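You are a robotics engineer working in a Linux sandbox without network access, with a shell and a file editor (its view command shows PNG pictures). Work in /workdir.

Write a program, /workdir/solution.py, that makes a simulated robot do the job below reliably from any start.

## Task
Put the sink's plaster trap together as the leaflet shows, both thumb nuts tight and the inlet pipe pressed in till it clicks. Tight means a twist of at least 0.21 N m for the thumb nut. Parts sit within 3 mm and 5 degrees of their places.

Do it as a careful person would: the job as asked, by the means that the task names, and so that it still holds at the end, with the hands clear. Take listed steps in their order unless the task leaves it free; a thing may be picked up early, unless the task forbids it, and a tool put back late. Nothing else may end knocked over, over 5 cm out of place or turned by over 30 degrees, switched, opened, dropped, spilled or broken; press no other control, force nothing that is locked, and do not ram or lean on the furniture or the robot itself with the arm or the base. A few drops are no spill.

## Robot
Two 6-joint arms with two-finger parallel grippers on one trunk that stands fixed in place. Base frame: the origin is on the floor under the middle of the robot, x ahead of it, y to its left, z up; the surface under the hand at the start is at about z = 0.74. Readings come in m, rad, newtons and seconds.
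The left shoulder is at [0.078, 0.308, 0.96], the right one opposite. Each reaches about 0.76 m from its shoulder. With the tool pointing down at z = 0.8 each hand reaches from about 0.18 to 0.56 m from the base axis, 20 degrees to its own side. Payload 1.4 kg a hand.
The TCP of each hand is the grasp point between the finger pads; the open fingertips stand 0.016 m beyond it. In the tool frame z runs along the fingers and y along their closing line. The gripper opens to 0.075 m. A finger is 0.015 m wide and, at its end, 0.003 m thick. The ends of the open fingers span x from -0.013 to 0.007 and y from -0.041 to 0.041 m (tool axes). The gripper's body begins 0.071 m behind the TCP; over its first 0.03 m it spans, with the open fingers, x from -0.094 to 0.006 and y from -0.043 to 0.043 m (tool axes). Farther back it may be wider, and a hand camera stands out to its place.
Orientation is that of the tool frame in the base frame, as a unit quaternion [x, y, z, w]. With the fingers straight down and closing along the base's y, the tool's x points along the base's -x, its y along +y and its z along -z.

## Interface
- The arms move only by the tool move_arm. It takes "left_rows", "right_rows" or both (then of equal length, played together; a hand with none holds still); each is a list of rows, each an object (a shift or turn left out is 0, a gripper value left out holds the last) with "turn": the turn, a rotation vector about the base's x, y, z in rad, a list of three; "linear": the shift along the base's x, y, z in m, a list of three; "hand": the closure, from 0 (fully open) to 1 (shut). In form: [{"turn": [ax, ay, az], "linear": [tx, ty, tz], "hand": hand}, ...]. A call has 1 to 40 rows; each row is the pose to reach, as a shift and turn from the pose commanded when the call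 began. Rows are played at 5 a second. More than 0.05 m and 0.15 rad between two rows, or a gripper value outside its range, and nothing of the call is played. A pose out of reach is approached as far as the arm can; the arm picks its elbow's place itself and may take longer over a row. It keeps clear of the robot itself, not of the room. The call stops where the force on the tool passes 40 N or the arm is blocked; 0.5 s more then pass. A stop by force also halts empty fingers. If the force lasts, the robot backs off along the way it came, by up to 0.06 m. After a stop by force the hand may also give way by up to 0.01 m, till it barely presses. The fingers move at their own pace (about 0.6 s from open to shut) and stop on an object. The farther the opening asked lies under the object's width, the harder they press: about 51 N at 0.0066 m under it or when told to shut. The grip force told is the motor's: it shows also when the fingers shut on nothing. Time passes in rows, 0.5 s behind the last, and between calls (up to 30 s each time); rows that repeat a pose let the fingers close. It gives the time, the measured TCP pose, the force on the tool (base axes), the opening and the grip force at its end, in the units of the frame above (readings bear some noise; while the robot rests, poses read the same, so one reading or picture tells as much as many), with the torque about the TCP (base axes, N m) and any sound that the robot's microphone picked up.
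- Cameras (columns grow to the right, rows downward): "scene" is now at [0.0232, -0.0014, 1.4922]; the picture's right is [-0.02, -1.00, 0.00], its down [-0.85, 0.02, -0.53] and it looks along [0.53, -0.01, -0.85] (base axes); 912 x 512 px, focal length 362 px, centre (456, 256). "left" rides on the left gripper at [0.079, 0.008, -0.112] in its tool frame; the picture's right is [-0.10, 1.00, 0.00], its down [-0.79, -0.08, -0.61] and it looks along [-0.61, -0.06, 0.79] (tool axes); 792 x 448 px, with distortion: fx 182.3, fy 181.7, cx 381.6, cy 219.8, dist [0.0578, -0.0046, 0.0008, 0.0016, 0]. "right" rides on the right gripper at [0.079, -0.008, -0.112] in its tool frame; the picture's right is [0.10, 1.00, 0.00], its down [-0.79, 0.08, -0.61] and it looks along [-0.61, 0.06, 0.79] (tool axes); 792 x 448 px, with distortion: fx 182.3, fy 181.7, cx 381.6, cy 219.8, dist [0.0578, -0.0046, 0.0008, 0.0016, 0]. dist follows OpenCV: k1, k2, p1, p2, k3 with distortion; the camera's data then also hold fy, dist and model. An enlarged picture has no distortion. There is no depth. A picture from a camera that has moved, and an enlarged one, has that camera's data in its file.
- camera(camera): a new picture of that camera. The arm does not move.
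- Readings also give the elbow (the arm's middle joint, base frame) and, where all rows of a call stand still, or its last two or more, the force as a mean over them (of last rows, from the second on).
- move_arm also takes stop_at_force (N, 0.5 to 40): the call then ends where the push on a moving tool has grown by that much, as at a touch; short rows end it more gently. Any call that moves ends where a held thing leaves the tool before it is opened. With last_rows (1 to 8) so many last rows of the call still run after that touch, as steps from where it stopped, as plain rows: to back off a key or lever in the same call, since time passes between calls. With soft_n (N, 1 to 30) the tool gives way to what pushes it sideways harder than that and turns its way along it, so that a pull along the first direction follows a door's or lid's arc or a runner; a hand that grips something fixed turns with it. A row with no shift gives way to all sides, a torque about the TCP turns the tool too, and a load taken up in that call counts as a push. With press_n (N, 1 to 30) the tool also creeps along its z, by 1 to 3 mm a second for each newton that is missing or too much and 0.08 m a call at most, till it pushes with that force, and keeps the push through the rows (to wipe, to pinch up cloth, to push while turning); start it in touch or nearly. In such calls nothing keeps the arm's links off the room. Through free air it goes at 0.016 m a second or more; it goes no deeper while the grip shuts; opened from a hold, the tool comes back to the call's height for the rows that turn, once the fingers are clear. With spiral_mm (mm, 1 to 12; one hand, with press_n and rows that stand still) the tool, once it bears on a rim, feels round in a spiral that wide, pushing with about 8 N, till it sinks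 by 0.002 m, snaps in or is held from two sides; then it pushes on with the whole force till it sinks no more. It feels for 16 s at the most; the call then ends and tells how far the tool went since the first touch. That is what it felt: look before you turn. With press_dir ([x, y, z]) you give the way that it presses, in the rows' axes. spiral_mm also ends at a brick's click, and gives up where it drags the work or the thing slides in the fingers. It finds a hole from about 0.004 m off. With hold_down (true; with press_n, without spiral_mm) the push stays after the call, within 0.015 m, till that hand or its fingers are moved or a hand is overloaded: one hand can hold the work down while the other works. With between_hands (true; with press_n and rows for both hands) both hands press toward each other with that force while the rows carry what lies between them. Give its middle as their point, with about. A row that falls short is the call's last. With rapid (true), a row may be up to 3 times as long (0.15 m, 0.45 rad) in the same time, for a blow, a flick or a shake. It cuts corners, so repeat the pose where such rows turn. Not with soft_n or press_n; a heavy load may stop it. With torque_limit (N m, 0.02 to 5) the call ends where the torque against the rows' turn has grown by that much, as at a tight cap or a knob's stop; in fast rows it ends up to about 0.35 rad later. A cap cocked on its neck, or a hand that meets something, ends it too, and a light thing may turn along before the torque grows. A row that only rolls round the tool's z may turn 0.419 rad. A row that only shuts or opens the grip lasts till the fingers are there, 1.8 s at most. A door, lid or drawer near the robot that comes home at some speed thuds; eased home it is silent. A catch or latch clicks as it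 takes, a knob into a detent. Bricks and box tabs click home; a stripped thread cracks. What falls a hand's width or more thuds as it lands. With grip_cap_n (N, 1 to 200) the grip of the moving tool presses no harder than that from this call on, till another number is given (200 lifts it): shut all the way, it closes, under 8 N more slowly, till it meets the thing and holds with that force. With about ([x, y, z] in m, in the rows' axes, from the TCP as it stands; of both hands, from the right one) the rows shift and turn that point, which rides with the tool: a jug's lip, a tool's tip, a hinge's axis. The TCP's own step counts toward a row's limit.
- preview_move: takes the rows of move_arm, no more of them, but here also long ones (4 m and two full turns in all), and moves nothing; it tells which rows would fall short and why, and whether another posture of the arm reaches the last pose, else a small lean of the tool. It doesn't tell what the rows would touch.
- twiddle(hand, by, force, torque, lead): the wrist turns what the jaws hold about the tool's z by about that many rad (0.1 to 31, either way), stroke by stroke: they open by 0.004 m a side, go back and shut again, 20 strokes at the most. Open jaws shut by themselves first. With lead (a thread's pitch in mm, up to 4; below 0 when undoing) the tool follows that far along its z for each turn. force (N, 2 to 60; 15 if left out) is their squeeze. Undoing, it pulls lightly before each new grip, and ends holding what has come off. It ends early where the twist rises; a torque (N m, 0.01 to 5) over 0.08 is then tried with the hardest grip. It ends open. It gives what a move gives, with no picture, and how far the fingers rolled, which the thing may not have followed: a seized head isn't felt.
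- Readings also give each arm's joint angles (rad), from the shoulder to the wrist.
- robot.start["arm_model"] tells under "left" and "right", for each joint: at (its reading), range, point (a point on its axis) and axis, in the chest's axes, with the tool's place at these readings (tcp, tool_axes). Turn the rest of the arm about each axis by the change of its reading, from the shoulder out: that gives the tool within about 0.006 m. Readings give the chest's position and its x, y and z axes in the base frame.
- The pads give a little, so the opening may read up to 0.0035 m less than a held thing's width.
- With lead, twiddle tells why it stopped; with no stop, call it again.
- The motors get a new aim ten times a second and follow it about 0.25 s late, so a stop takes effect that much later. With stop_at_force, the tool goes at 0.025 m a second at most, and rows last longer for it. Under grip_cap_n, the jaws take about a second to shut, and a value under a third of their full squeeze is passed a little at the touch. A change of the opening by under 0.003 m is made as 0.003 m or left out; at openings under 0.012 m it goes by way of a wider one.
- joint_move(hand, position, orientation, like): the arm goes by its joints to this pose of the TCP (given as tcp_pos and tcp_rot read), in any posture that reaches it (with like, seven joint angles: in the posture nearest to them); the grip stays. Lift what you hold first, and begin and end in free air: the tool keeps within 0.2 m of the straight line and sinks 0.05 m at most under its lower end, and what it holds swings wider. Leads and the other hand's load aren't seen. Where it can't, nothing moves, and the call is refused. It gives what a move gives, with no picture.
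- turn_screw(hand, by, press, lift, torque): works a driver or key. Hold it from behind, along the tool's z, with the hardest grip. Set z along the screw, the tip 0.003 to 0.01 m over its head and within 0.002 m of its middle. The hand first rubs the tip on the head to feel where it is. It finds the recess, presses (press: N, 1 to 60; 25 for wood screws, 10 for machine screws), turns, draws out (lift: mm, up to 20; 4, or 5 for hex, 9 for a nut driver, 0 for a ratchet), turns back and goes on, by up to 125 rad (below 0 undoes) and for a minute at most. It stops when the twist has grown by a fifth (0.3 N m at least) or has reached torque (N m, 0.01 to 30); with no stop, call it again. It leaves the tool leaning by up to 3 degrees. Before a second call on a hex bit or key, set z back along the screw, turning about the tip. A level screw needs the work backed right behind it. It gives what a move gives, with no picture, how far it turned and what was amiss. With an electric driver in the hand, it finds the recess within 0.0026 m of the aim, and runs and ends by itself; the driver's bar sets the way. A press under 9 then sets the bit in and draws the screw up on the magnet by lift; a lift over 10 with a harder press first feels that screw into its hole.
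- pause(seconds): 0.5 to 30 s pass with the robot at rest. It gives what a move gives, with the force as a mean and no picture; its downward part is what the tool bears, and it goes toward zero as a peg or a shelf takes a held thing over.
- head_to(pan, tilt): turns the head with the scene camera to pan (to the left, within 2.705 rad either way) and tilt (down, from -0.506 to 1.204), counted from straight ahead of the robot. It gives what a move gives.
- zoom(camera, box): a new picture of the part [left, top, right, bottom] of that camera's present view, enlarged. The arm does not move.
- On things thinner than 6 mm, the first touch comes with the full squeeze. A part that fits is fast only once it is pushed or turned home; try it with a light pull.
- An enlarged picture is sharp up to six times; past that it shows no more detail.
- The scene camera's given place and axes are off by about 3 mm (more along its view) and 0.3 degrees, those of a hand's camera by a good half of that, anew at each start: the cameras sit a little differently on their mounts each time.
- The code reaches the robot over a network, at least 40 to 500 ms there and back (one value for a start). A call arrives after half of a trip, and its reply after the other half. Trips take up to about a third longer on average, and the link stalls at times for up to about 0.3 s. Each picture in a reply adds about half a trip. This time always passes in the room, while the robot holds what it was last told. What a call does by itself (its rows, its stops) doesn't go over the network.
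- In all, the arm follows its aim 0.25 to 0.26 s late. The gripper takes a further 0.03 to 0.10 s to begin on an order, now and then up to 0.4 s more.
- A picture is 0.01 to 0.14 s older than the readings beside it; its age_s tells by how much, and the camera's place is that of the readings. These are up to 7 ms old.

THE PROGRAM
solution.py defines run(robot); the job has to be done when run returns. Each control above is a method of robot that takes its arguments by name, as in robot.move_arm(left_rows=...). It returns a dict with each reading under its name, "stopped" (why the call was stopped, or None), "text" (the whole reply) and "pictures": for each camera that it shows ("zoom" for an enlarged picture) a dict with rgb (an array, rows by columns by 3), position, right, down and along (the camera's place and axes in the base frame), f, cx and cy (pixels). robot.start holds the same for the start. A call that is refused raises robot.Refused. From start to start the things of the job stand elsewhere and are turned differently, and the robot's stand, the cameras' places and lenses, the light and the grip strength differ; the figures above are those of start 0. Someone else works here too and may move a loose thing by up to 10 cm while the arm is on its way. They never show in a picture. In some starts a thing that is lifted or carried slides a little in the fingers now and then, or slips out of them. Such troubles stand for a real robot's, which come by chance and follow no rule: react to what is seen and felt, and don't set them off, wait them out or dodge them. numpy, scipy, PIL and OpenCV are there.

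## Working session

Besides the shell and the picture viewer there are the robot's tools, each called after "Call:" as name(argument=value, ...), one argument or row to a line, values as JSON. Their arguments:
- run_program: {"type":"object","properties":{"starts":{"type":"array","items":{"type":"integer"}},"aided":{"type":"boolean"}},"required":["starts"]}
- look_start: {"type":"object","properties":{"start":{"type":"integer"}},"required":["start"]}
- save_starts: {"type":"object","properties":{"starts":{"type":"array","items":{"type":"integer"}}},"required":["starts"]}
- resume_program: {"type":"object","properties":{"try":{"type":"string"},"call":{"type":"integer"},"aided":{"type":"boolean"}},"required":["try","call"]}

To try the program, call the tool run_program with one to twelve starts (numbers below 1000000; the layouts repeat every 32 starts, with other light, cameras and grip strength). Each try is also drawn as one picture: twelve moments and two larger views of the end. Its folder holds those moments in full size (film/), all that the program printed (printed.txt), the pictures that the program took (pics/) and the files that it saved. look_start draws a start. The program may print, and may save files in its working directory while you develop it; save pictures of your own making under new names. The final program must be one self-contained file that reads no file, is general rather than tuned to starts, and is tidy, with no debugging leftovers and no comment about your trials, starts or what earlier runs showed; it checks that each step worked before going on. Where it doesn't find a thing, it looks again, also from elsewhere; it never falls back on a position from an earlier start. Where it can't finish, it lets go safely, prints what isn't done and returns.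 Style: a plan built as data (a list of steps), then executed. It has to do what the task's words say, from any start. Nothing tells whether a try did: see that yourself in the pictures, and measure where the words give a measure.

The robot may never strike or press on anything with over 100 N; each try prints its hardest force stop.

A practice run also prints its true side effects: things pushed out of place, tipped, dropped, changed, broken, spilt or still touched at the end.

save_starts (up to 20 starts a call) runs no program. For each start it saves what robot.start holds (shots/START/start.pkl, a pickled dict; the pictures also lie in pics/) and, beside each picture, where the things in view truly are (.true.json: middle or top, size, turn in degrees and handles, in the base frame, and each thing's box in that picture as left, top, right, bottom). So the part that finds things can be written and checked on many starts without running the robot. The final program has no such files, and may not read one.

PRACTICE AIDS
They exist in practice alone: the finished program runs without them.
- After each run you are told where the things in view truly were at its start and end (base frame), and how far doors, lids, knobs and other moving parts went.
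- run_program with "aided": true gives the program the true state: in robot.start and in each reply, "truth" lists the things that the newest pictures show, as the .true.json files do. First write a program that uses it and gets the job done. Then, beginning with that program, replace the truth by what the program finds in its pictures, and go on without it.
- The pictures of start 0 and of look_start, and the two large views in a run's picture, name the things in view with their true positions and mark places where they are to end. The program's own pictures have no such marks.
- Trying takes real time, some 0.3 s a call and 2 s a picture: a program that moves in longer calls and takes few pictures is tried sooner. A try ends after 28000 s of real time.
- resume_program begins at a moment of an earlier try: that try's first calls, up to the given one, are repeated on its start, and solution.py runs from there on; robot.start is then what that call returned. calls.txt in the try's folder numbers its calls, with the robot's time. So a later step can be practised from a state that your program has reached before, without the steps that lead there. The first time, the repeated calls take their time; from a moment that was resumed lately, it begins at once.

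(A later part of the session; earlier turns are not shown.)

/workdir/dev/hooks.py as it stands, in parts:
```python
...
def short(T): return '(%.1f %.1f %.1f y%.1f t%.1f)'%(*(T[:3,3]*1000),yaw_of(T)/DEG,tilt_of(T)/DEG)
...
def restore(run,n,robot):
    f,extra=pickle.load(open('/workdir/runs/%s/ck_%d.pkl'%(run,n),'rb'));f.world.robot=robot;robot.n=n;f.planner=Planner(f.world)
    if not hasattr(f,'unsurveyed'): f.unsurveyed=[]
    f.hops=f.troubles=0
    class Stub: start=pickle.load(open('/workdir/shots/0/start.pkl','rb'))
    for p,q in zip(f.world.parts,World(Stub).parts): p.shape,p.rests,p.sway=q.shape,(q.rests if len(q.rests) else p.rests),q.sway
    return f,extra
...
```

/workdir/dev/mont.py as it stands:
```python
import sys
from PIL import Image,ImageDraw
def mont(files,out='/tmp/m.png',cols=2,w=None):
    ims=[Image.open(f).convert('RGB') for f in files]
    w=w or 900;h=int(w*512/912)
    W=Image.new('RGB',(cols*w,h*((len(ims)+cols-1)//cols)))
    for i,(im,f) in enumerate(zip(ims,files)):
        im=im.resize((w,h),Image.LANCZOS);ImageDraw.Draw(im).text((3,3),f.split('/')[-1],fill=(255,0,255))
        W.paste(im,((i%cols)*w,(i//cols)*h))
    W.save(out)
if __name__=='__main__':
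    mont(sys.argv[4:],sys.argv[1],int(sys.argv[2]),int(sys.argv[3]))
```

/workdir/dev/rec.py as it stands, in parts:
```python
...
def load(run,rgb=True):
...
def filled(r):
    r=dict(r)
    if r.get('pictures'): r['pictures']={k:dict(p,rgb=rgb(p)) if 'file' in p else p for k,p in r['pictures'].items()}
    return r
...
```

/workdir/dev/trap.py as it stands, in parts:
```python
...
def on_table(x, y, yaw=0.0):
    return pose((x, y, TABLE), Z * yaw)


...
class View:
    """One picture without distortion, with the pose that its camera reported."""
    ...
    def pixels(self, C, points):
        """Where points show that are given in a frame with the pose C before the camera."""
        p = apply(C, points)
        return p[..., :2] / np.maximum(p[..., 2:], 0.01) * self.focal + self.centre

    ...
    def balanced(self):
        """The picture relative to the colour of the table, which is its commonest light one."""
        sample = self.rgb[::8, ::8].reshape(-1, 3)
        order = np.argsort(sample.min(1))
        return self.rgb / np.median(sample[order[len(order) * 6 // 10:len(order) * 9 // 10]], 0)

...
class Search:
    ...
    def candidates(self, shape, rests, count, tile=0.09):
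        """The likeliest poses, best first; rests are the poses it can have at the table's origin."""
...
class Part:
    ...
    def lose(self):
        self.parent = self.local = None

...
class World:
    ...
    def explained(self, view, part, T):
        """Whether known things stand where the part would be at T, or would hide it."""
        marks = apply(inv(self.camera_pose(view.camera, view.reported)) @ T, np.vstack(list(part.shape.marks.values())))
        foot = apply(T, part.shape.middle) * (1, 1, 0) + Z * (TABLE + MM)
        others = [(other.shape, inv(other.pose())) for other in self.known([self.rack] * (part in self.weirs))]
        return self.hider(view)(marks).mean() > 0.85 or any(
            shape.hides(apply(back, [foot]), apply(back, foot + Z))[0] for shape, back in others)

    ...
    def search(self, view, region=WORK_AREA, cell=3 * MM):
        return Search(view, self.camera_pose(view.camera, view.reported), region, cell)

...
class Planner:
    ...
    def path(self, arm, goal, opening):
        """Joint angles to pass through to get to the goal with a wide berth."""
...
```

```bash
cd /workdir/dev; cat > /tmp/s21.py <<'EOF'
import sys;sys.path.insert(0,'/workdir/dev')
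from trap import *
import hooks,rec
class R: pass
f,steps=hooks.restore('043_start21',551,R());w=f.world
L=rec.load('/workdir/runs/043_start21')
print(len(L),L[552][0],L[552][1],list(L[552][2]['pictures']['zoom'].get('file','-') for _ in [0]))
EOF
python3 /tmp/s21.py; ls ../runs/043_start21/pics | wc -l; ls ../runs/043_start21/pics | sort -n | sed -n '1,12p'; ls ../runs/043_start21/pics | sort -n | tail -4
```

```text
653 zoom {'camera': 'scene', 'box': [185.5, 130.3, 726.1, 433.8]} ['/workdir/runs/043_start21/pics/607_zoom.png']
416
000_left.json
000_left.png
000_right.json
000_right.png
000_scene.json
000_scene.png
007_scene.json
007_scene.png
008_zoom.json
008_zoom.png
009_zoom.json
009_zoom.png
708_zoom.json
708_zoom.png
709_zoom.json
709_zoom.png
```

```bash
cd /workdir/dev; cat > /tmp/s21.py <<'EOF'
import sys;sys.path.insert(0,'/workdir/dev')
from trap import *
import hooks,rec
class R: pass
f,steps=hooks.restore('043_start21',551,R());w=f.world
L=rec.load('/workdir/runs/043_start21')
v=View('scene',rec.filled(L[552][2])['pictures']['zoom'])
S=w.search(v);p=w.pipe;p.lose()
for sc,T in S.candidates(p.shape,p.rests,40): print('%.2f'%sc,hooks.short(T),w.explained(v,p,T))
T=on_table(.393,-.296);print(S.view.pixels(S.C@T,p.shape.marks['pale']).round())
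px=np.rint(S.view.pixels(S.C@T,p.shape.marks['pale'])).astype(int)
print(v.balanced()[px[:,1],px[:,0]].round(2))
EOF
python3 /tmp/s21.py
```

```text
0.47 (482.0 154.4 756.0 y96.0 t83.0) True
0.44 (724.9 -182.6 756.0 y-108.0 t83.0) True
0.43 (488.0 58.4 756.0 y96.0 t83.0) False
0.41 (479.0 115.4 756.0 y84.0 t83.0) True
0.38 (737.0 -88.6 756.0 y84.0 t83.0) True
0.38 (722.0 -187.6 756.0 y84.0 t83.0) True
0.38 (835.9 -209.6 756.0 y-108.0 t83.0) True
0.37 (833.0 -205.6 756.0 y84.0 t83.0) True
0.37 (845.0 19.6 756.0 y-96.0 t83.0) True
0.37 (764.0 121.4 756.0 y96.0 t83.0) True
0.36 (781.4 404.1 756.0 y120.0 t83.0) False
0.36 (497.0 154.4 756.0 y84.0 t83.0) True
0.36 (479.0 154.6 756.0 y-84.0 t83.0) True
0.36 (389.0 -288.0 740.0 y0.0 t0.0) False
0.35 (851.0 -94.4 756.0 y-96.0 t83.0) True
0.35 (459.2 177.0 756.0 y0.0 t83.0) True
0.35 (495.8 351.0 756.0 y180.0 t83.0) False
0.34 (456.2 135.0 756.0 y0.0 t83.0) True
0.34 (848.0 -154.4 756.0 y-96.0 t83.0) True
0.34 (833.0 130.4 756.0 y96.0 t83.0) True
0.34 (791.0 22.6 756.0 y-96.0 t83.0) True
0.33 (497.0 115.4 756.0 y84.0 t83.0) True
0.33 (191.7 -280.9 756.0 y36.0 t83.0) False
0.32 (522.8 177.0 756.0 y180.0 t83.0) True
0.32 (803.0 22.6 756.0 y-96.0 t83.0) True
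0.32 (525.8 135.0 756.0 y180.0 t83.0) True
0.32 (739.9 -74.6 756.0 y-108.0 t83.0) True
0.32 (170.7 -253.9 756.0 y36.0 t83.0) False
0.32 (442.3 391.9 756.0 y-144.0 t83.0) False
0.32 (839.0 -1.6 756.0 y96.0 t83.0) True
0.31 (479.0 100.4 756.0 y84.0 t83.0) True
0.31 (851.0 70.4 756.0 y84.0 t83.0) True
0.31 (848.0 127.4 756.0 y96.0 t83.0) True
0.31 (183.2 -387.0 756.0 y0.0 t83.0) False
0.31 (805.9 -206.6 756.0 y-108.0 t83.0) True
0.31 (457.3 -337.9 756.0 y144.0 t83.0) False
0.31 (424.4 408.9 756.0 y-120.0 t83.0) False
0.31 (803.0 -85.4 756.0 y-96.0 t83.0) True
0.31 (791.1 -318.4 756.0 y72.0 t83.0) False
0.31 (701.1 -294.4 756.0 y72.0 t83.0) False
[[712. 276.]
 [706. 283.]
 [714. 289.]
 [720. 283.]
 [715. 272.]
 [709. 278.]
 [718. 284.]
 [723. 278.]]
[[0.2 0.2 0.1]
 [0.6 0.6 0.6]
 [0.6 0.6 0.5]
 [1.  1.  1. ]
 [0.2 0.2 0.2]
 [1.  1.  1. ]
 [1.1 1.1 1.1]
 [0.2 0.2 0.2]]
```

```bash
cd /workdir/dev; python3 lg.py 043_start27 0 260 | grep -vE '^ *\.|^ ?anchor' | cut -c1-210 | head -90
```

```text
== 043_start27
ck 25  anchor #27 l at [490. 37.3 870.4] err [-0.2 2.6 -1.8] behind [0.4 0.8 0.2 -0.2 -0.7 -0.5] lead [0.1 0.1 -0.3 0.1 -0.3 -0.2]
HOP left pipe take(324.3 -146.0 767.8 y42.8 t35.6) spare 10 -> spot (260.0 -210.0 740.0 y45.0 t0.0) spare 50
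TROUBLE lift the pipe is not where it was
Trying again: the pipe is not where it was.
ck 46  HOP right tank take(524.2 -156.0 826.9 y-89.6 t0.1) spare 63 -> spot (405.0 -60.0 740.0 y-119.6 t0.0) spare 58
ck 62  HOP right yellow weir skew 18 take(661.0 -53.3 805.9 y89.8 t56.0) spare 32 -> seat (398.6 -71.3 789.0 y-119.6 t0.0) spare 29
go #75 r at [358.2 -48.9 905.1] err [-1.1 0.3 -2.7] F [-0.7 -0.8 0.5] w 4.2 in tank (12.4 -1.2 107.2 y-0.6 t1.0)
slide #77 r at [355.8 -49.8 884.9] err [-1.3 -2.7 -4.4] F [0.5 -0.9 0.4] w 4.2 in tank (16.9 -0.4 86.4 y-0.2 t1.0)
shake #80 r at [357.6 -47.4 867.8] err [0.5 -0.6 -0.7] F [0.1 1.2 -0.7] w 4.2 in tank (12.9 0.5 69.6 y-0.0 t0.1)
ck 87  . #90 scene yellow weir: sup 0.27 shown 0.68 d [0.5 0.2 1.2] r 0.9
off yellow weir 0.0 True
Done: slide the yellow weir into its slots.
HOP right blue weir skew 24 take(700.0 -53.4 815.0 y90.2 t62.0) spare 18 -> seat (419.6 -34.4 774.2 y-120.4 t0.1) spare 54
go #105 r at [381.1 -12.9 921.4] err [-0.4 0.7 -1.3] F [-0.3 -1.2 0.7] w 4.2 in tank (-27.1 0.2 106.7 y-0.4 t0.4)
slide #107 r at [380.6 -12.6 905.5] err [0.4 -0.8 -0.2] F [-0.2 -0.6 1. ] w 4.2 in tank (-27.6 0.1 90.9 y-0.1 t0.3)
shake #110 r at [380.4 -11.8 884.7] err [0.2 -0.1 -0. ] F [-1. -0.2 0. ] w 4.2 in tank (-28.4 -0.5 70.1 y-0.2 t0.4)
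TROUBLE set_down the pipe does not come down to the table
Trying again: the pipe does not come down to the table.
ck 121  . #123 scene blue weir: sup 0.27 shown 0.72 d [-1.6 1.7 -2.1] r 0.5
off blue weir 0.0 True
Done: slide the blue weir into its slots.
HOP right green weir skew 36 take(738.1 -52.6 795.2 y89.9 t61.6) spare 7 -> seat (378.0 -105.1 789.3 y-120.5 t0.1) spare 13
go #135 r at [345.7 -85.8 908.4] err [-0.5 1.4 -0.3] F [0.4 1.2 3.2] w 3.8 in tank (53.2 3.1 109.4 y-1.3 t1.1)
slide #137 r at [342.7 -84.5 890.3] err [1.2 -0.3 0.5] F [-0.3 0.9 2.7] w 3.8 in tank (53.9 0.9 91.5 y0.2 t0.3)
shake #140 r at [344.6 -83.8 875. ] err [4.1 -0.4 6.3] F [-0.3 1.8 0.7] w 3.8 in tank (51.4 4.3 77.4 y0.2 t1.4)
shake #141 r at [344.3 -83.8 867.4] err [4.1 -0.5 5.1] F [-0.6 1.2 0.4] w 3.8 in tank (51.8 4.5 70.0 y0.3 t1.7)
TROUBLE set_down the pipe does not come down to the table
Trying again: the pipe does not come down to the table.
ck 152  . #154 scene tank: sup 0.33 shown 0.87 d [1. -1.5 0.2] r 0.5
off green weir 0.0 True
Done: slide the green weir into its slots.
HOP right basket take(311.8 161.5 814.8 y60.7 t20.1) spare 41 -> seat (437.3 -6.4 744.3 y45.5 t0.1) spare 96
go #164 r at [433.9 -10.8 920.2] err [-0.4 -2.1 -6.5] F [5.1 4.3 1.5] w 45.6 in tank (-59.3 -0.4 103.1 y164.7 t1.0)
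slide #166 r at [435.9 -11.7 841.6] err [0.7 -1. 0.7] F [-0.2 0. 0.8] w 45.2 in tank (-61.8 2.4 21.3 y164.2 t0.4)
shake #169 r at [435.5 -10.3 829.5] err [0.5 0. 4.6] F [-0.4 -0.1 1.7] w 45.2 in tank (-62.7 0.6 4.4 y164.6 t0.4)
ck 182  . #183 scene pipe: sup 0.09 shown 1.00 d [4.4 -5. -0.1] r 0.2
off basket 0.0 True
Done: stand the basket in its ring.
HOP left lid take(505.9 119.3 764.7 y-0.7 t29.9) spare 137 -> seat (406.9 -60.4 824.3 y-119.5 t0.1) spare 46
go #195 l at [407.7 -54.1 882.8] err [-1.7 1.8 -9.4] F [7.6 -4.9 -0.1] w 13.7 in tank (-1.3 -3.3 118.7 y0.1 t1.6)
slide #197 l at [408.5 -56.2 865.4] err [-0.6 0.8 -9.2] F [5. -2.7 -0.6] w 13.7 in tank (-0.6 -1.2 101.8 y-0.1 t0.9)
shake #198 l at [409.2 -55.5 865.7] err [0.1 1.5 -8.9] F [2. -1.6 -2.5] w 13.7 in tank (-1.6 -0.9 102.1 y-0.0 t0.8)
shake #199 l at [407.4 -55.8 869.7] err [-1.7 1.2 -4.9] F [-0.8 -0.3 -2.7] w 13.7 in tank (-0.4 -2.3 106.1 y-0.0 t0.8)
shake #202 l at [408.2 -56.9 861.1] err [-0.9 -0.2 7.7] F [0.4 0.6 2.2] w 13.7 in tank (0.8 -0.6 97.8 y-0.3 t0.6)
shake #203 l at [407.6 -57.8 860.4] err [-1.5 -1.1 14.6] F [3.2 0. 3.9] w 13.7 in tank (2.1 -0.7 97.2 y0.0 t1.3)
slide #205 l at [409.6 -54.7 875.7] err [0.5 2.1 1.4] F [-2.7 3.4 -3.4] w 13.7 in tank (-2.1 -0.6 112.4 y0.0 t0.0)
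shake #208 l at [407.7 -57.6 860.8] err [-1. -0.7 7.5] F [0.6 0.7 3.5] w 13.7 in tank (1.5 -0.6 97.6 y-0.1 t0.8)
shake #209 l at [407.8 -57.3 859.4] err [-1. -0.4 13.5] F [1.9 1.1 4.6] w 13.7 in tank (1.5 -0.6 96.2 y0.1 t1.5)
slide #211 l at [408.8 -54.7 874.8] err [-0.1 2.2 0.5] F [-3. 3. -2.4] w 13.7 in tank (-1.9 -1.3 111.5 y0.1 t0.2)
shake #214 l at [407.6 -57.7 860.3] err [-1. -0.6 6.5] F [-2.5 3.3 0.7] w 13.7 in tank (1.4 -0.6 96.6 y-0.1 t0.9)
shake #215 l at [407.7 -57.8 859.4] err [-0.9 -0.7 12.1] F [-3. 3.9 3.3] w 13.7 in tank (1.6 -0.4 95.8 y-0.1 t1.3)
slide #217 l at [407.9 -54.8 875. ] err [-0.8 2.3 0.3] F [-3.2 2.3 -3. ] w 13.7 in tank (-1.6 -1.9 111.3 y0.0 t0.2)
shake #220 l at [407.8 -57.8 860.2] err [-0.8 -1.1 6.5] F [-1.9 1.8 1. ] w 13.7 in tank (1.8 -0.1 96.6 y0.0 t0.8)
shake #221 l at [408.1 -57.7 859.3] err [-0.5 -0.9 12.2] F [-3.7 3.4 2.5] w 13.7 in tank (1.7 0.1 95.7 y-0.0 t1.5)
TROUBLE enter the lid does not go in
Trying again: the lid does not go in.
ck 224  HOP left lid take(195.5 459.3 1041.1 y51.2 t9.7) spare 139 -> seat (406.7 -60.4 824.5 y-119.4 t0.0) spare 45
go #227 l at [406.4 -54.1 882.3] err [-2.4 2.6 -10.3] F [5.5 -4.5 -0.4] w 12.9 in tank (-1.3 -3.9 118.6 y0.1 t1.5)
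slide #229 l at [408.5 -54.4 880.2] err [-1.1 0.8 -6.1] F [3.9 -2.9 -1. ] w 12.9 in tank (-0.1 -1.9 104.9 y0.0 t0.8)
shake #230 l at [409.1 -54.7 879.1] err [-0.5 0.5 -7.2] F [0.2 -0.9 -2.1] w 12.9 in tank (-0.3 -1.1 103.8 y0.0 t0.7)
shake #231 l at [407.8 -51.9 882.2] err [-1.8 3.3 -4.1] F [-2.6 2.6 -3.4] w 12.9 in tank (-2.2 -3.7 106.9 y0.1 t1.0)
shake #234 l at [408. -55.9 872.5] err [-1.7 -1. 7.1] F [-0.1 0. 1.6] w 12.9 in tank (2.0 -0.8 97.2 y0.0 t0.7)
shake #235 l at [408.1 -55.8 871.6] err [-1.7 -0.9 13.2] F [0.4 1.5 2.8] w 12.9 in tank (2.2 -0.7 96.3 y-0.0 t1.4)
slide #237 l at [409.7 -54.4 889.7] err [0.1 0.6 3.3] F [-4.4 4.3 -3.5] w 12.9 in tank (-0.2 -0.0 114.4 y0.1 t0.6)
shake #240 l at [408.7 -56.2 873. ] err [-0.7 -0.8 7.6] F [1.6 -0.6 2.2] w 12.9 in tank (1.4 -0.1 97.4 y0.0 t0.7)
shake #241 l at [408.9 -56. 871.3] err [-0.5 -0.7 13.6] F [-1.3 1.1 3.7] w 12.9 in tank (1.6 0.2 95.8 y0.2 t1.5)
slide #243 l at [408.8 -53.6 887. ] err [-0.6 1.9 0.4] F [-4.7 2.9 -4. ] w 12.9 in tank (-1.1 -1.4 111.3 y0.1 t0.4)
shake #246 l at [408.2 -55.8 872.3] err [-1.3 -0.7 6.9] F [-2.8 1.8 -0.2] w 12.9 in tank (1.9 -0.6 96.8 y-0.1 t1.1)
shake #247 l at [408.6 -55.5 871.5] err [-0.9 -0.4 13. ] F [1.6 0.3 4.1] w 12.9 in tank (1.8 -0.3 96.1 y0.2 t1.6)
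slide #249 l at [408.3 -54. 887.4] err [-1.1 1.1 0.8] F [-2.1 2.1 -2.8] w 12.9 in tank (-0.1 -1.5 111.8 y0.0 t0.5)
shake #252 l at [407.8 -56.2 872.3] err [-1.1 -0.9 7.1] F [-0.8 1.7 1.6] w 12.9 in tank (1.9 -0.3 97.1 y0.1 t1.0)
shake #253 l at [408.2 -55.7 871.3] err [-0.7 -0.4 13.2] F [-4.2 4.3 3.2] w 12.9 in tank (1.5 -0.1 96.0 y0.2 t1.4)
TROUBLE enter the lid does not go in
Trying again: the lid does not go in.
```

```bash
cd /workdir/dev; python3 lg.py 043_start27 28 50 -v | grep -vE 'known|anchor' | cut -c1-150 | head -50; python3 lg.py 043_start27 111 156 -v | grep -vE 'known|anchor|scene (lid|basket|first|second)' | cut -c1-170 | head -120
```

```text
== 043_start27
 . #28 left tank: sup 0.58 shown 1.00 d [-7.4 3.2 1.6] r 0.3
 go #29 l at [429.7 -66.8 911.8] err [-0.6 -1.8 -0.3] F [-1.5 3.6 -0.7] w 39.9
 . #30 left tank: sup 0.51 shown 1.00 d [-0.3 -1.3 1.6] r 1.1
offsets [0. 0.2 0. 0.5 0.3 -0.8] base [7.6 -4.7 0.7 0. -0. -0. ]
go #31 l at [197.8 458.7 1042. ] err [0.3 -0.2 1.5] F [1.8 2.6 3.3] w 39.9
SURVEY
 go #32 r at [497.5 -135.7 938.8] err [0.1 -0.2 0.5] F [-7.9 -2.1 -2.7] w 39.9
 . #33 right tank: sup 0.57 shown 0.95 d [2.4 17.9 3.8] r 3.4
 go #34 r at [426.6 -90.4 911. ] err [-0.3 -0.5 -1.2] F [2.9 3.3 -0.2] w 39.9
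 . #35 right tank: sup 0.46 shown 0.99 d [1.8 -0.9 3.3] r 0.6
 . #35 right tank: sup 0.46 shown 0.99 d [1.8 -0.9 3.3] r 0.6
offsets [-0.5 0.1 0.3 3.1 -0.2 0.1] base [16.6 -5. 0.1 -0. 0. -0. ]
go #36 r at [207.1 -469. 1045.4] err [1. -0. 5.2] F [2.4 -0.9 1.9] w 39.9
HOP left pipe take(324.3 -146.0 767.8 y42.8 t35.6) q[66. 55. 74. 41. 124. 101.] spare 10 -> spot (260.0 -210.0 740.0 y45.0 t0.0) q[51. 67. 64. 40. 40.
 TAKE
 go #37 l at [322.7 -146.3 813.3] err [-1.6 -0.3 0.6] F [0.7 -3.3 0.9] w 63.8
 . #38 left pipe: sup 0.61 shown 1.00 d [-0. -1.3 3.3] r 0.4
 slide #39 l at [323.1 -146.7 788.4] err [-1.2 -0.4 0.1] F [-0.1 -0.2 1.4] w 63.8
 . #40 left pipe: sup 0.65 shown 1.00 d [0.2 -0.2 0.2] r 0.3
 slide #41 l at [322.8 -146.8 768.5] err [-1.6 -0.6 0.3] F [0.2 -0.1 2. ] w 63.8
 grip #42 l at [323. -147.4 767.5] err [-1.4 -1. -0.9] F [-0.9 3.8 2. ] w 39.9
 LIFT
 . #44 left pipe: sup 0.20 shown 0.95 d [-0.8 -2.2 -2. ] r 2.1
 . #44 left pipe: sup 0.21 shown 0.96 d [-6.3 -4.7 1.1] r 2.8
 . #44 left pipe: sup 0.15 shown 0.97 d [19.9 4.5 -20.7] r 13.8
 TROUBLE lift the pipe is not where it was
Trying again: the pipe is not where it was.
WITHDRAW
 go #46 l at [197. 458.3 1041.1] err [0.6 -0. 0. ] F [1.3 1.5 1.6] w 39.5
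CHECKPOINT 46
STOCK
 . #47 scene tank: sup 0.46 shown 1.00 d [-0.2 -0. 0.1] r 0.1
 . #47 scene lid: sup 0.60 shown 1.00 d [-0.1 -0. 0.1] r 0.0
 . #47 scene blue weir: sup 0.82 shown 0.67 d [1.1 0. -0.3] r 2.0
 . #47 scene yellow weir: sup 0.61 shown 0.73 d [0.5 -0.1 -0. ] r 0.1
 . #47 scene green weir: sup 0.51 shown 0.56 d [-0.2 0. -0.2] r 0.3
 . #47 scene basket: sup 0.64 shown 1.00 d [0.2 0. -0.4] r 0.1
 . #47 scene first nut: sup 0.64 shown 1.00 d [0.1 -0.1 -0.4] r 0.1
 . #47 scene second nut: sup 0.66 shown 1.00 d [0. -0. -0.4] r 0.1
AT #47 04:47:05 cpu 30
HOP right tank take(524.2 -156.0 826.9 y-89.6 t0.1) q[13. 48. 70. 60. 89. 102.] spare 63 -> spot (405.0 -60.0 740.0 y-119.6 t0.0) q[24. 49. 68. 61. 90
 TAKE
 go #49 r at [521.8 -154.6 866.5] err [-2.4 1.4 -5.5] F [2. 0.2 1.9] w 50.9
 . #50 right tank: sup 0.51 shown 0.84 d [-0.1 -0.3 -0.7] r 0.3
== 043_start27
 slide #111 r at [380. -12.3 846.9] err [-0.1 -0.6 0.2] F [0.3 -0.2 0.8] w 4.2 in tank (-27.7 -0.7 32.2 y-0.3 t0.4)
 RELEASE
 grip #112 r at [379.9 -12.3 846.8] err [-0.2 -0.6 0.1] F [-0.5 0.1 0.3] w 14.1
go #115 r at [202.7 -468.8 1037. ] err [-1. 0.5 -1.4] F [1.5 0. 0.8] w 14.1
WITHDRAW
 SET_DOWN
 go #117 l at [568.6 27.4 827.9] err [-1.1 1. -0.7] F [-3.3 2.8 0.2] w 39.5
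 . #118 left pipe: sup 0.23 shown 0.91 d [-1.8 3.6 1.4] r 2.2
 . #118 left pipe: sup 0.23 shown 0.87 d [4.1 -6.7 -0.4] r 14.4
 . #118 left pipe: sup 0.20 shown 0.92 d [3.6 -8.6 -15.5] r 11.0
 slide #119 l at [585.6 15.3 800.6] err [15.8 -11.2 34. ] F [-1. 1.4 7.7] w 39.5
 TROUBLE set_down the pipe does not come down to the table
Trying again: the pipe does not come down to the table.
WITHDRAW
 go #121 l at [195.9 458.5 1041.7] err [0. -0.1 0.9] F [3.2 1.5 1.9] w 39.5
CHECKPOINT 121
STOCK
 . #122 scene tank: sup 0.55 shown 0.90 d [0.2 -0. -0. ] r 0.0
 . #122 scene green weir: sup 0.63 shown 0.82 d [1.6 -0.1 0.4] r 1.8
INSPECT
 . #123 scene tank: sup 0.54 shown 0.90 d [0.1 -0. 0.3] r 0.1
 . #123 scene blue weir: sup 0.69 shown 0.53 d [0.3 0.1 0.2] r 0.4
 . #123 scene blue weir: sup 0.69 shown 0.53 d [0.3 0.1 0.2] r 0.4
 . #123 scene blue weir: sup 0.71 shown 0.53 d [-0.5 0.2 -1.5] r 0.7
 . #123 scene blue weir: sup 0.68 shown 0.56 d [-0.4 -0.9 -0.6] r 0.7
 . #123 scene blue weir: sup 0.58 shown 0.61 d [-0. -2.4 1. ] r 1.2
 . #123 scene blue weir: sup 0.59 shown 0.60 d [-0.8 -2.3 -0.4] r 1.3
 . #123 scene blue weir: sup 0.59 shown 0.61 d [-1.6 -2.2 -2. ] r 1.2
 . #123 scene blue weir: sup 0.27 shown 0.72 d [-1.6 1.7 -2.1] r 0.5
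 . #123 scene blue weir: sup 0.23 shown 0.65 d [-0.6 -0.3 -0.3] r 1.8
 . #123 scene blue weir: sup 0.22 shown 0.65 d [-0.7 -0.7 -1.5] r 0.7
 . #123 scene blue weir: sup 0.19 shown 0.69 d [-0.6 -0.9 -0.5] r 0.9
 . #123 scene blue weir: sup 0.19 shown 0.71 d [-0.7 -1. -1.2] r 1.6
 . #123 scene blue weir: sup 0.20 shown 0.72 d [-1.8 -0.6 -2.8] r 1.8
 . #123 scene blue weir: sup 0.18 shown 0.74 d [-0.9 -2.9 -0.6] r 1.6
 . #123 scene blue weir: sup 0.05 shown 0.75 d [-1.1 -1.4 -2. ] r 1.6
 . #123 scene blue weir: sup 0.04 shown 0.79 d [0.4 0. -0.1] r 2.5
 . #123 scene blue weir: sup 0.05 shown 0.80 d [-0.1 -0. -1.1] r 2.7
 . #123 scene blue weir: sup 0.06 shown 0.83 d [0.8 -0. 0.7] r 1.6
 . #123 scene blue weir: sup 0.06 shown 0.83 d [0. 0. -0.5] r 1.4
 . #123 scene blue weir: sup 0.05 shown 0.84 d [-0.5 0.2 -0.9] r 1.2
 . #123 scene blue weir: sup 0.05 shown 0.87 d [0.4 -0.3 0.5] r 1.8
 . #123 scene blue weir: sup 0.06 shown 0.89 d [-0.4 -0.3 -0.7] r 1.7
 . #123 scene blue weir: sup 0.16 shown 0.94 d [2.4 0.3 3. ] r 1.7
 . #123 scene blue weir: sup 0.16 shown 0.95 d [0.7 1.2 1.4] r 1.3
 . #123 scene blue weir: sup 0.17 shown 0.95 d [-0.2 1.7 0.3] r 0.6
 . #123 scene blue weir: sup 0.17 shown 0.96 d [0.6 0.3 0.5] r 0.9
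 . #123 scene blue weir: sup 0.16 shown 0.98 d [-0.3 0.2 0.5] r 0.3
 . #123 scene blue weir: sup 0.16 shown 1.00 d [-0.2 -0.1 -0.7] r 1.2
 . #123 scene blue weir: sup 0.15 shown 1.00 d [-0.9 0.2 -0.5] r 1.2
 . #123 scene blue weir: sup 0.14 shown 1.00 d [-0.1 -0.7 -0.1] r 2.3
 . #123 scene blue weir: sup 0.69 shown 0.53 d [0.3 0.1 0.2] r 0.4
off blue weir 0.0 True
Done: slide the blue weir into its slots.
AT #123 04:54:20 cpu 48
HOP right green weir skew 36 take(738.1 -52.6 795.2 y89.9 t61.6) q[16. 81. 32. 7. 62. -40.] spare 7 -> seat (378.0 -105.1 789.3 y-120.5 t0.1) q[58. 23. 117. 37. 143. 88.]
 TAKE
 go #124 r at [739.1 -52.6 842.6] err [1. 0.1 2.4] F [-3.4 -0.6 0.5] w 44.8
 . #125 right green weir: sup 0.51 shown 0.85 d [3.7 -2.2 2.9] r 5.5
 slide #126 r at [741.3 -53.1 817.4] err [-0.2 0. 1.5] F [-2.9 -1.4 0.9] w 44.8
 . #127 right green weir: sup 0.52 shown 0.74 d [3.6 -2.3 6.4] r 0.2
 slide #128 r at [742.6 -52.8 798.7] err [0.8 0.8 1.7] F [-8.1 -3. 0.9] w 44.8
 grip #129 r at [743.9 -50.1 808.3] err [1.5 3.9 10.3] F [-9.4 -2.2 1.3] w 8.4
 LIFT
 WORK_LOOSE
 bear #130 r at [788.4 -52.6 1019.3] err [45.9 2.8 208. ] F [-11.5 -2.8 -0.8] w 3.8
 bear #131 r at [730.1 -55.9 897.9] err [0.6 -1.3 8.6] F [2.1 0.2 0.7] w 3.8
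 . #133 scene green weir: sup 0.64 shown 0.82 d [-12.6 0.5 -3.2] r 4.2
 . #134 right green weir: sup 0.62 shown 0.84 d [3.9 0.2 -9.7] r 2.3
 ENTER
 go #135 r at [345.7 -85.8 908.4] err [-0.5 1.4 -0.3] F [0.4 1.2 3.2] w 3.8 in tank (53.2 3.1 109.4 y-1.3 t1.1)
 . #136 right green weir: sup 0.56 shown 0.85 d [3.6 -1.8 0.4] r 0.6
 . #136 right tank: sup 0.49 shown 0.76 d [-2.2 0.5 0.1] r 0.3
 . #136 right tank: sup 0.49 shown 0.76 d [-2.2 0.5 0.1] r 0.3
 slide #137 r at [342.7 -84.5 890.3] err [1.2 -0.3 0.5] F [-0.3 0.9 2.7] w 3.8 in tank (53.9 0.9 91.5 y0.2 t0.3)
 . #138 right green weir: sup 0.53 shown 0.89 d [1.4 -1.3 -0.3] r 0.5
 . #138 right tank: sup 0.51 shown 0.81 d [-1.5 1.8 -0. ] r 0.3
 . #139 scene green weir: none
 . #139 scene tank: sup 0.48 shown 0.07 d [0.1 0.1 0.1] r 0.1
 . #139 scene tank: sup 0.49 shown 0.07 d [0.1 0.1 0. ] r 0.2
 shake #140 r at [344.6 -83.8 875. ] err [4.1 -0.4 6.3] F [-0.3 1.8 0.7] w 3.8 in tank (51.4 4.3 77.4 y0.2 t1.4)
 shake #141 r at [344.3 -83.8 867.4] err [4.1 -0.5 5.1] F [-0.6 1.2 0.4] w 3.8 in tank (51.8 4.5 70.0 y0.3 t1.7)
 LOWER
 slide #142 r at [344.5 -82.9 852.1] err [3.8 0.7 6.4] F [-1.9 0.8 2.7] w 3.8 in tank (50.5 4.1 54.6 y0.2 t1.7)
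 RELEASE
 grip #143 r at [343.8 -84. 849.2] err [3.2 -0.4 3.6] F [-0.4 -0.3 1.4] w 13.7
go #146 r at [203.1 -470.9 1038.5] err [0.1 -1.1 2.2] F [1.9 -0.4 1. ] w 13.7
WITHDRAW
 SET_DOWN
 go #148 l at [568.6 27.1 827.7] err [-1.1 0.6 -1. ] F [-5.6 2.5 -0.4] w 39.5
 . #149 left pipe: sup 0.24 shown 0.92 d [-1. 0.2 -3. ] r 3.0
 . #149 left pipe: sup 0.19 shown 0.92 d [3.2 -8.2 -16.8] r 13.2
 . #149 left pipe: sup 0.22 shown 0.98 d [8.4 -16.9 -17.3] r 7.7
 slide #150 l at [585.8 14.5 800.6] err [16.1 -11.9 33.9] F [-0.2 0.8 7.1] w 39.5
 TROUBLE set_down the pipe does not come down to the table
Trying again: the pipe does not come down to the table.
WITHDRAW
 go #152 l at [194.6 459.6 1041.6] err [-1.1 0.9 0.7] F [1.1 2.4 -0.3] w 39.5
CHECKPOINT 152
STOCK
 . #153 scene tank: sup 0.50 shown 0.87 d [1.2 -1.5 0.5] r 0.6
 . #154 scene tank: sup 0.33 shown 0.87 d [1. -1.5 0.2] r 0.5
 . #154 scene tank: sup 0.54 shown 0.88 d [1.6 -1.9 0.1] r 1.0
INSPECT
 . #155 scene tank: sup 0.55 shown 0.88 d [-0. 0. 0.1] r 0.0
 . #155 scene green weir: sup 0.23 shown 0.39 d [-0.6 -1. -0.5] r 1.4
 . #155 scene green weir: sup 0.23 shown 0.39 d [-0.6 -1. -0.5] r 1.4
 . #155 scene green weir: sup 0.18 shown 0.51 d [-1.6 -1.2 -1.9] r 1.4
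 . #155 scene green weir: sup 0.33 shown 0.61 d [-0.3 3.9 -2.9] r 2.1
 . #155 scene green weir: sup 0.31 shown 0.62 d [-0.7 3.9 -3.6] r 2.3
 . #155 scene green weir: sup 0.30 shown 0.64 d [-1.5 4.1 -4.9] r 2.5
 . #155 scene green weir: sup 0.29 shown 0.62 d [2. 1.1 2. ] r 2.1
 . #155 scene green weir: sup 0.25 shown 0.71 d [1.2 1.4 1.1] r 1.3
 . #155 scene green weir: sup 0.28 shown 0.71 d [1.5 0.8 2.8] r 2.5
 . #155 scene green weir: sup 0.24 shown 0.74 d [1. 0.8 0.6] r 2.0
 . #155 scene green weir: sup 0.24 shown 0.72 d [1.2 0.1 2.7] r 2.3
 . #155 scene green weir: sup 0.28 shown 0.72 d [1.8 -0.6 2.6] r 2.0
 . #155 scene green weir: sup 0.29 shown 0.72 d [1.4 -0.7 2.2] r 1.9
 . #155 scene green weir: sup 0.29 shown 0.77 d [1. -0.8 1.8] r 1.4
```

```bash
cd /workdir/dev; Q=../runs/043_start27; python3 mont.py /tmp/m.png 2 800 $Q/ov/o0040.jpg $Q/ov/o0044.jpg $Q/ov/o0118.jpg $Q/ov/o0138.jpg $Q/ov/o0139.jpg $Q/ov/o0155.jpg; python3 lg.py 043_start27 155 155 -v | tail -22 | cut -c1-100; sed -n '/^def tank_shape/,/^def lid_shape/p;/^def weir_shape/,/^def rack_shape/p' ../src/b_shapes.py; grep -n "SLOTS\b.*=\|WEIR_HEIGHTS.*=\|RIM.*=" ../src/b_shapes.py
```

```text
 . #155 scene green weir: sup 0.27 shown 0.77 d [0.2 -0.6 0.8] r 1.3
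 . #155 scene green weir: sup 0.26 shown 0.76 d [-0.3 -0.6 0.1] r 1.2
 . #155 scene green weir: sup 0.26 shown 0.77 d [-0.5 -0.8 -0.2] r 1.1
 . #155 scene green weir: sup 0.26 shown 0.77 d [-1. -0.9 -0.7] r 1.0
 . #155 scene green weir: sup 0.30 shown 0.88 d [1.6 1.9 1.4] r 0.9
 . #155 scene green weir: sup 0.29 shown 0.88 d [1. 2. 0.5] r 0.7
 . #155 scene green weir: sup 0.28 shown 0.91 d [0.5 1.7 -0. ] r 0.6
 . #155 scene green weir: sup 0.29 shown 0.90 d [0.4 1.2 0.8] r 2.0
 . #155 scene green weir: sup 0.28 shown 0.91 d [-0.8 2. -1.6] r 0.9
 . #155 scene green weir: sup 0.28 shown 0.90 d [-1.3 1.9 -2.1] r 1.5
 . #155 scene green weir: sup 0.27 shown 0.92 d [-1.9 1.8 -2.7] r 1.8
 . #155 scene green weir: sup 0.27 shown 0.99 d [2.3 -1.8 3.1] r 1.8
 . #155 scene green weir: sup 0.28 shown 0.99 d [1.7 -2. 2.6] r 1.1
 . #155 scene green weir: sup 0.28 shown 1.00 d [-0.3 -1.1 -0.2] r 3.2
 . #155 scene green weir: sup 0.28 shown 1.00 d [0.4 -1.4 0.4] r 0.8
 . #155 scene green weir: sup 0.28 shown 1.00 d [-0.3 -1.1 -0.6] r 0.8
 . #155 scene green weir: sup 0.23 shown 0.39 d [-0.6 -1. -0.5] r 1.4
off green weir 0.0 True
Done: slide the green weir into its slots.
AT #155 04:57:02 cpu 55
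HOP right basket take(311.8 161.5 814.8 y60.7 t20.1) q[63. 55. 59. 44. 90. 2.] spare 41 -> seat (437
 TAKE
def tank_shape():
    """Origin under the middle of the body, x towards the outlet."""
    s = Shape(5, (0, 0, 60))
    s.wire((-96.7, 96.7), (-51.7, 51.7), (0.3, 83.6))
    s.wire((-93.1, 93.1), (-48.1, 48.1), (FLOOR, 83.6))
    s.box((-96.7, 96.7), (-51.7, 51.7), (0.3, FLOOR), edges=False)
    for side in (-1, 1):
        s.box((side * 93.1, side * 96.7), (-51.7, 51.7), (0.3, 83.6), edges=False)
        s.box((-96.7, 96.7), (side * 48.1, side * 51.7), (0.3, 83.6), edges=False)
        s.box((-13.6, 13.6), (side * 51.7, side * 75.5), (72.5, 83.5))
        s.tube((0, side * STUD_Y, 83.5), 2, STUD_TOP - 83.5, 2.3, rims=(1,))
        for slot, face in product(SLOTS.values(), (-1, 1)):
            s.box((slot + 3 * face, slot + 7.1 * face), (side * 42.2, side * 48.1), (FLOOR, 76.3))
    s.tube((INLET_X, 0, FLOOR), 2, 9.4, 25.1, 21.5, rims=(1,), mouths=(1,))
    s.tube((96.7, 0, 52), 0, 12.2, 19.8)
    s.tube((108.9, 0, 52), 0, 15, 16, 12.6, mouths=(1,))
    s.outline((-48, -51.7, 25), (48, -51.7, 25), (48, -51.7, 45), (-48, -51.7, 45))
    s.mark("dark", product((-75, -45, -10, 30, 75), (-28, 0, 28), (RIM,)))
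    return s


def weir_shape(colour):
def weir_shape(colour):
    """Origin under the middle, x across the plate."""
    """Origin under the middle, x across the plate."""
    height = WEIR_HEIGHTS[colour]
    height = WEIR_HEIGHTS[colour]
    s = Shape(3, (0, 0, height / 2), 2)
    s = Shape(3, (0, 0, height / 2), 2)
    s.box((-2.5, 2.5), (-47, 47), (0, height))
    s.box((-2.5, 2.5), (-47, 47), (0, height))
    s.mark(colour, product((0,), (-40, -20, 0, 20, 40), (height - 1, height - 10, height - 25)))
    s.mark(colour, product((0,), (-40, -20, 0, 20, 40), (height - 1, height - 10, height - 25)))
    return s
    return s




def rack_shape():
def rack_shape():
    s = Shape(4, (0, 0, 10), 2)
    for x in ((-56, -43.1), (-36.9, -3.1), (3.1, 36.9), (43.1, 56)):
        s.box(x, (-35.5, 35.5), (0, 21))
    return s


def basket_shape():
    s = Shape(2.5, (0, 0, 38), ROUND)
    s.tube((0, 0, 0), 2, 63, 21, rims=(0,))
    s.tube((0, 0, 63), 2, 13, 24, 18, mouths=(1,))
    s.mark("red", ring_of(21, 75, 12))
    return s


def lid_shape():
127:SLOTS = {"blue": -28, "yellow": 13, "green": 54}
128:WEIR_HEIGHTS = {"blue": 76, "yellow": 66, "green": 56}
129:RACK_SLOTS = (-40, 0, 40)
130:FLOOR, RIM, STUD_TOP, STUD_Y, INLET_X, RACK_FLOOR = 4, 84, 104, 64, -62, 6
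```

View /tmp/m.png

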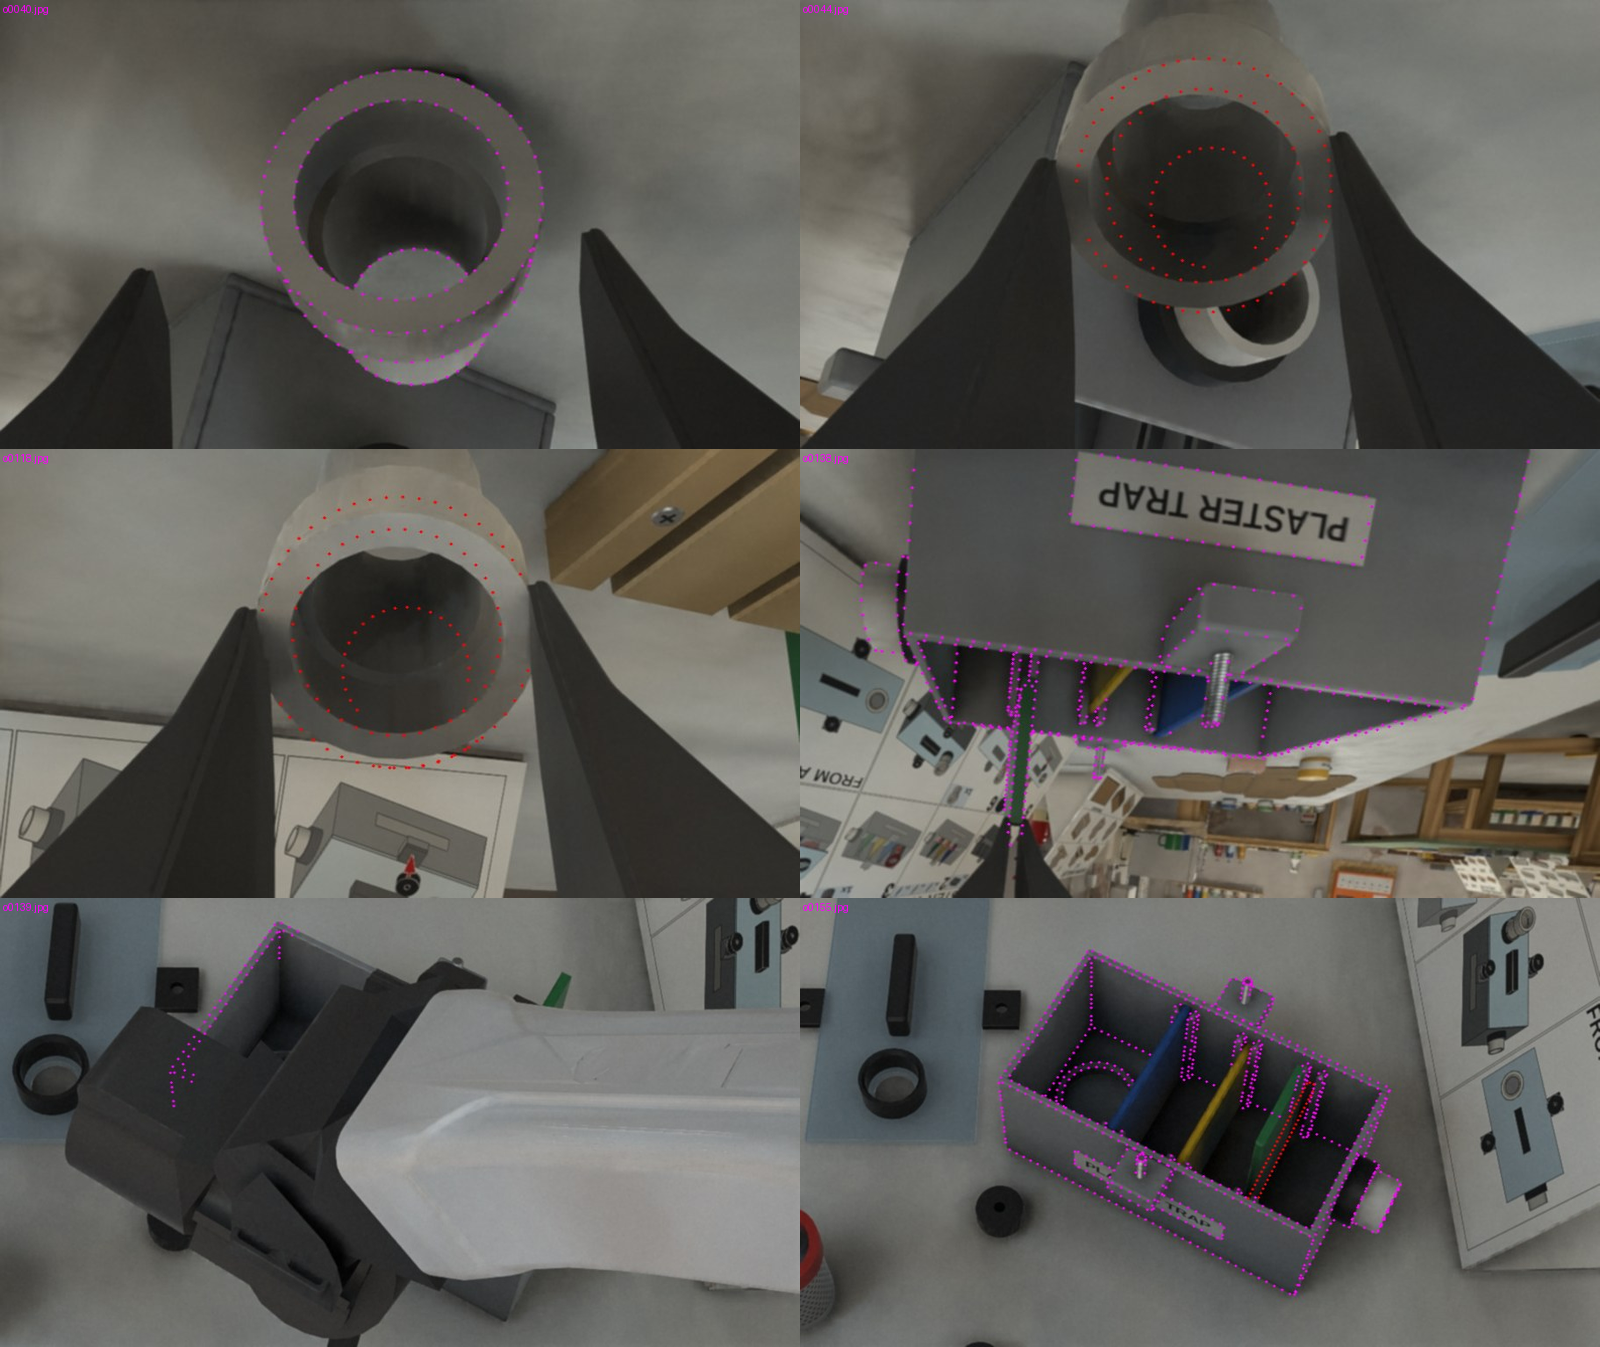

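```bash
cd /workdir/dev; Q=../runs/043_start27; ls $Q $Q/film | head -40 | tr '\n' ' '; python3 - <<'EOF'
import rec,mont
L=rec.load('/workdir/runs/043_start27')
fs=[list(L[n][2]['pictures'].values())[0]['file'] for n in (155,186,200,201) if L[n][2].get('pictures')]
print(fs);mont.mont(fs,'/tmp/m.png',2,900)
EOF
```

```text
../runs/043_start27: calls.txt ck_121.pkl ck_152.pkl ck_182.pkl ck_224.pkl ck_25.pkl ck_263.pkl ck_306.pkl ck_346.pkl ck_363.pkl ck_410.pkl ck_426.pkl ck_46.pkl ck_466.pkl ck_62.pkl ck_87.pkl film film.png log.txt ov pics printed.txt rec.pkl solution.py  ../runs/043_start27/film: 00_0s.png 01_32s.png 02_73s.png 03_132s.png 04_179s.png 05_266s.png 06_346s.png 07_486s.png 08_607s.png 09_842s.png 10_991s.png 11_1157s.png ['/workdir/runs/043_start27/pics/184_zoom.png', '/workdir/runs/043_start27/pics/217_zoom.png', '/workdir/runs/043_start27/pics/233_zoom.png', '/workdir/runs/043_start27/pics/234_zoom.png']
```

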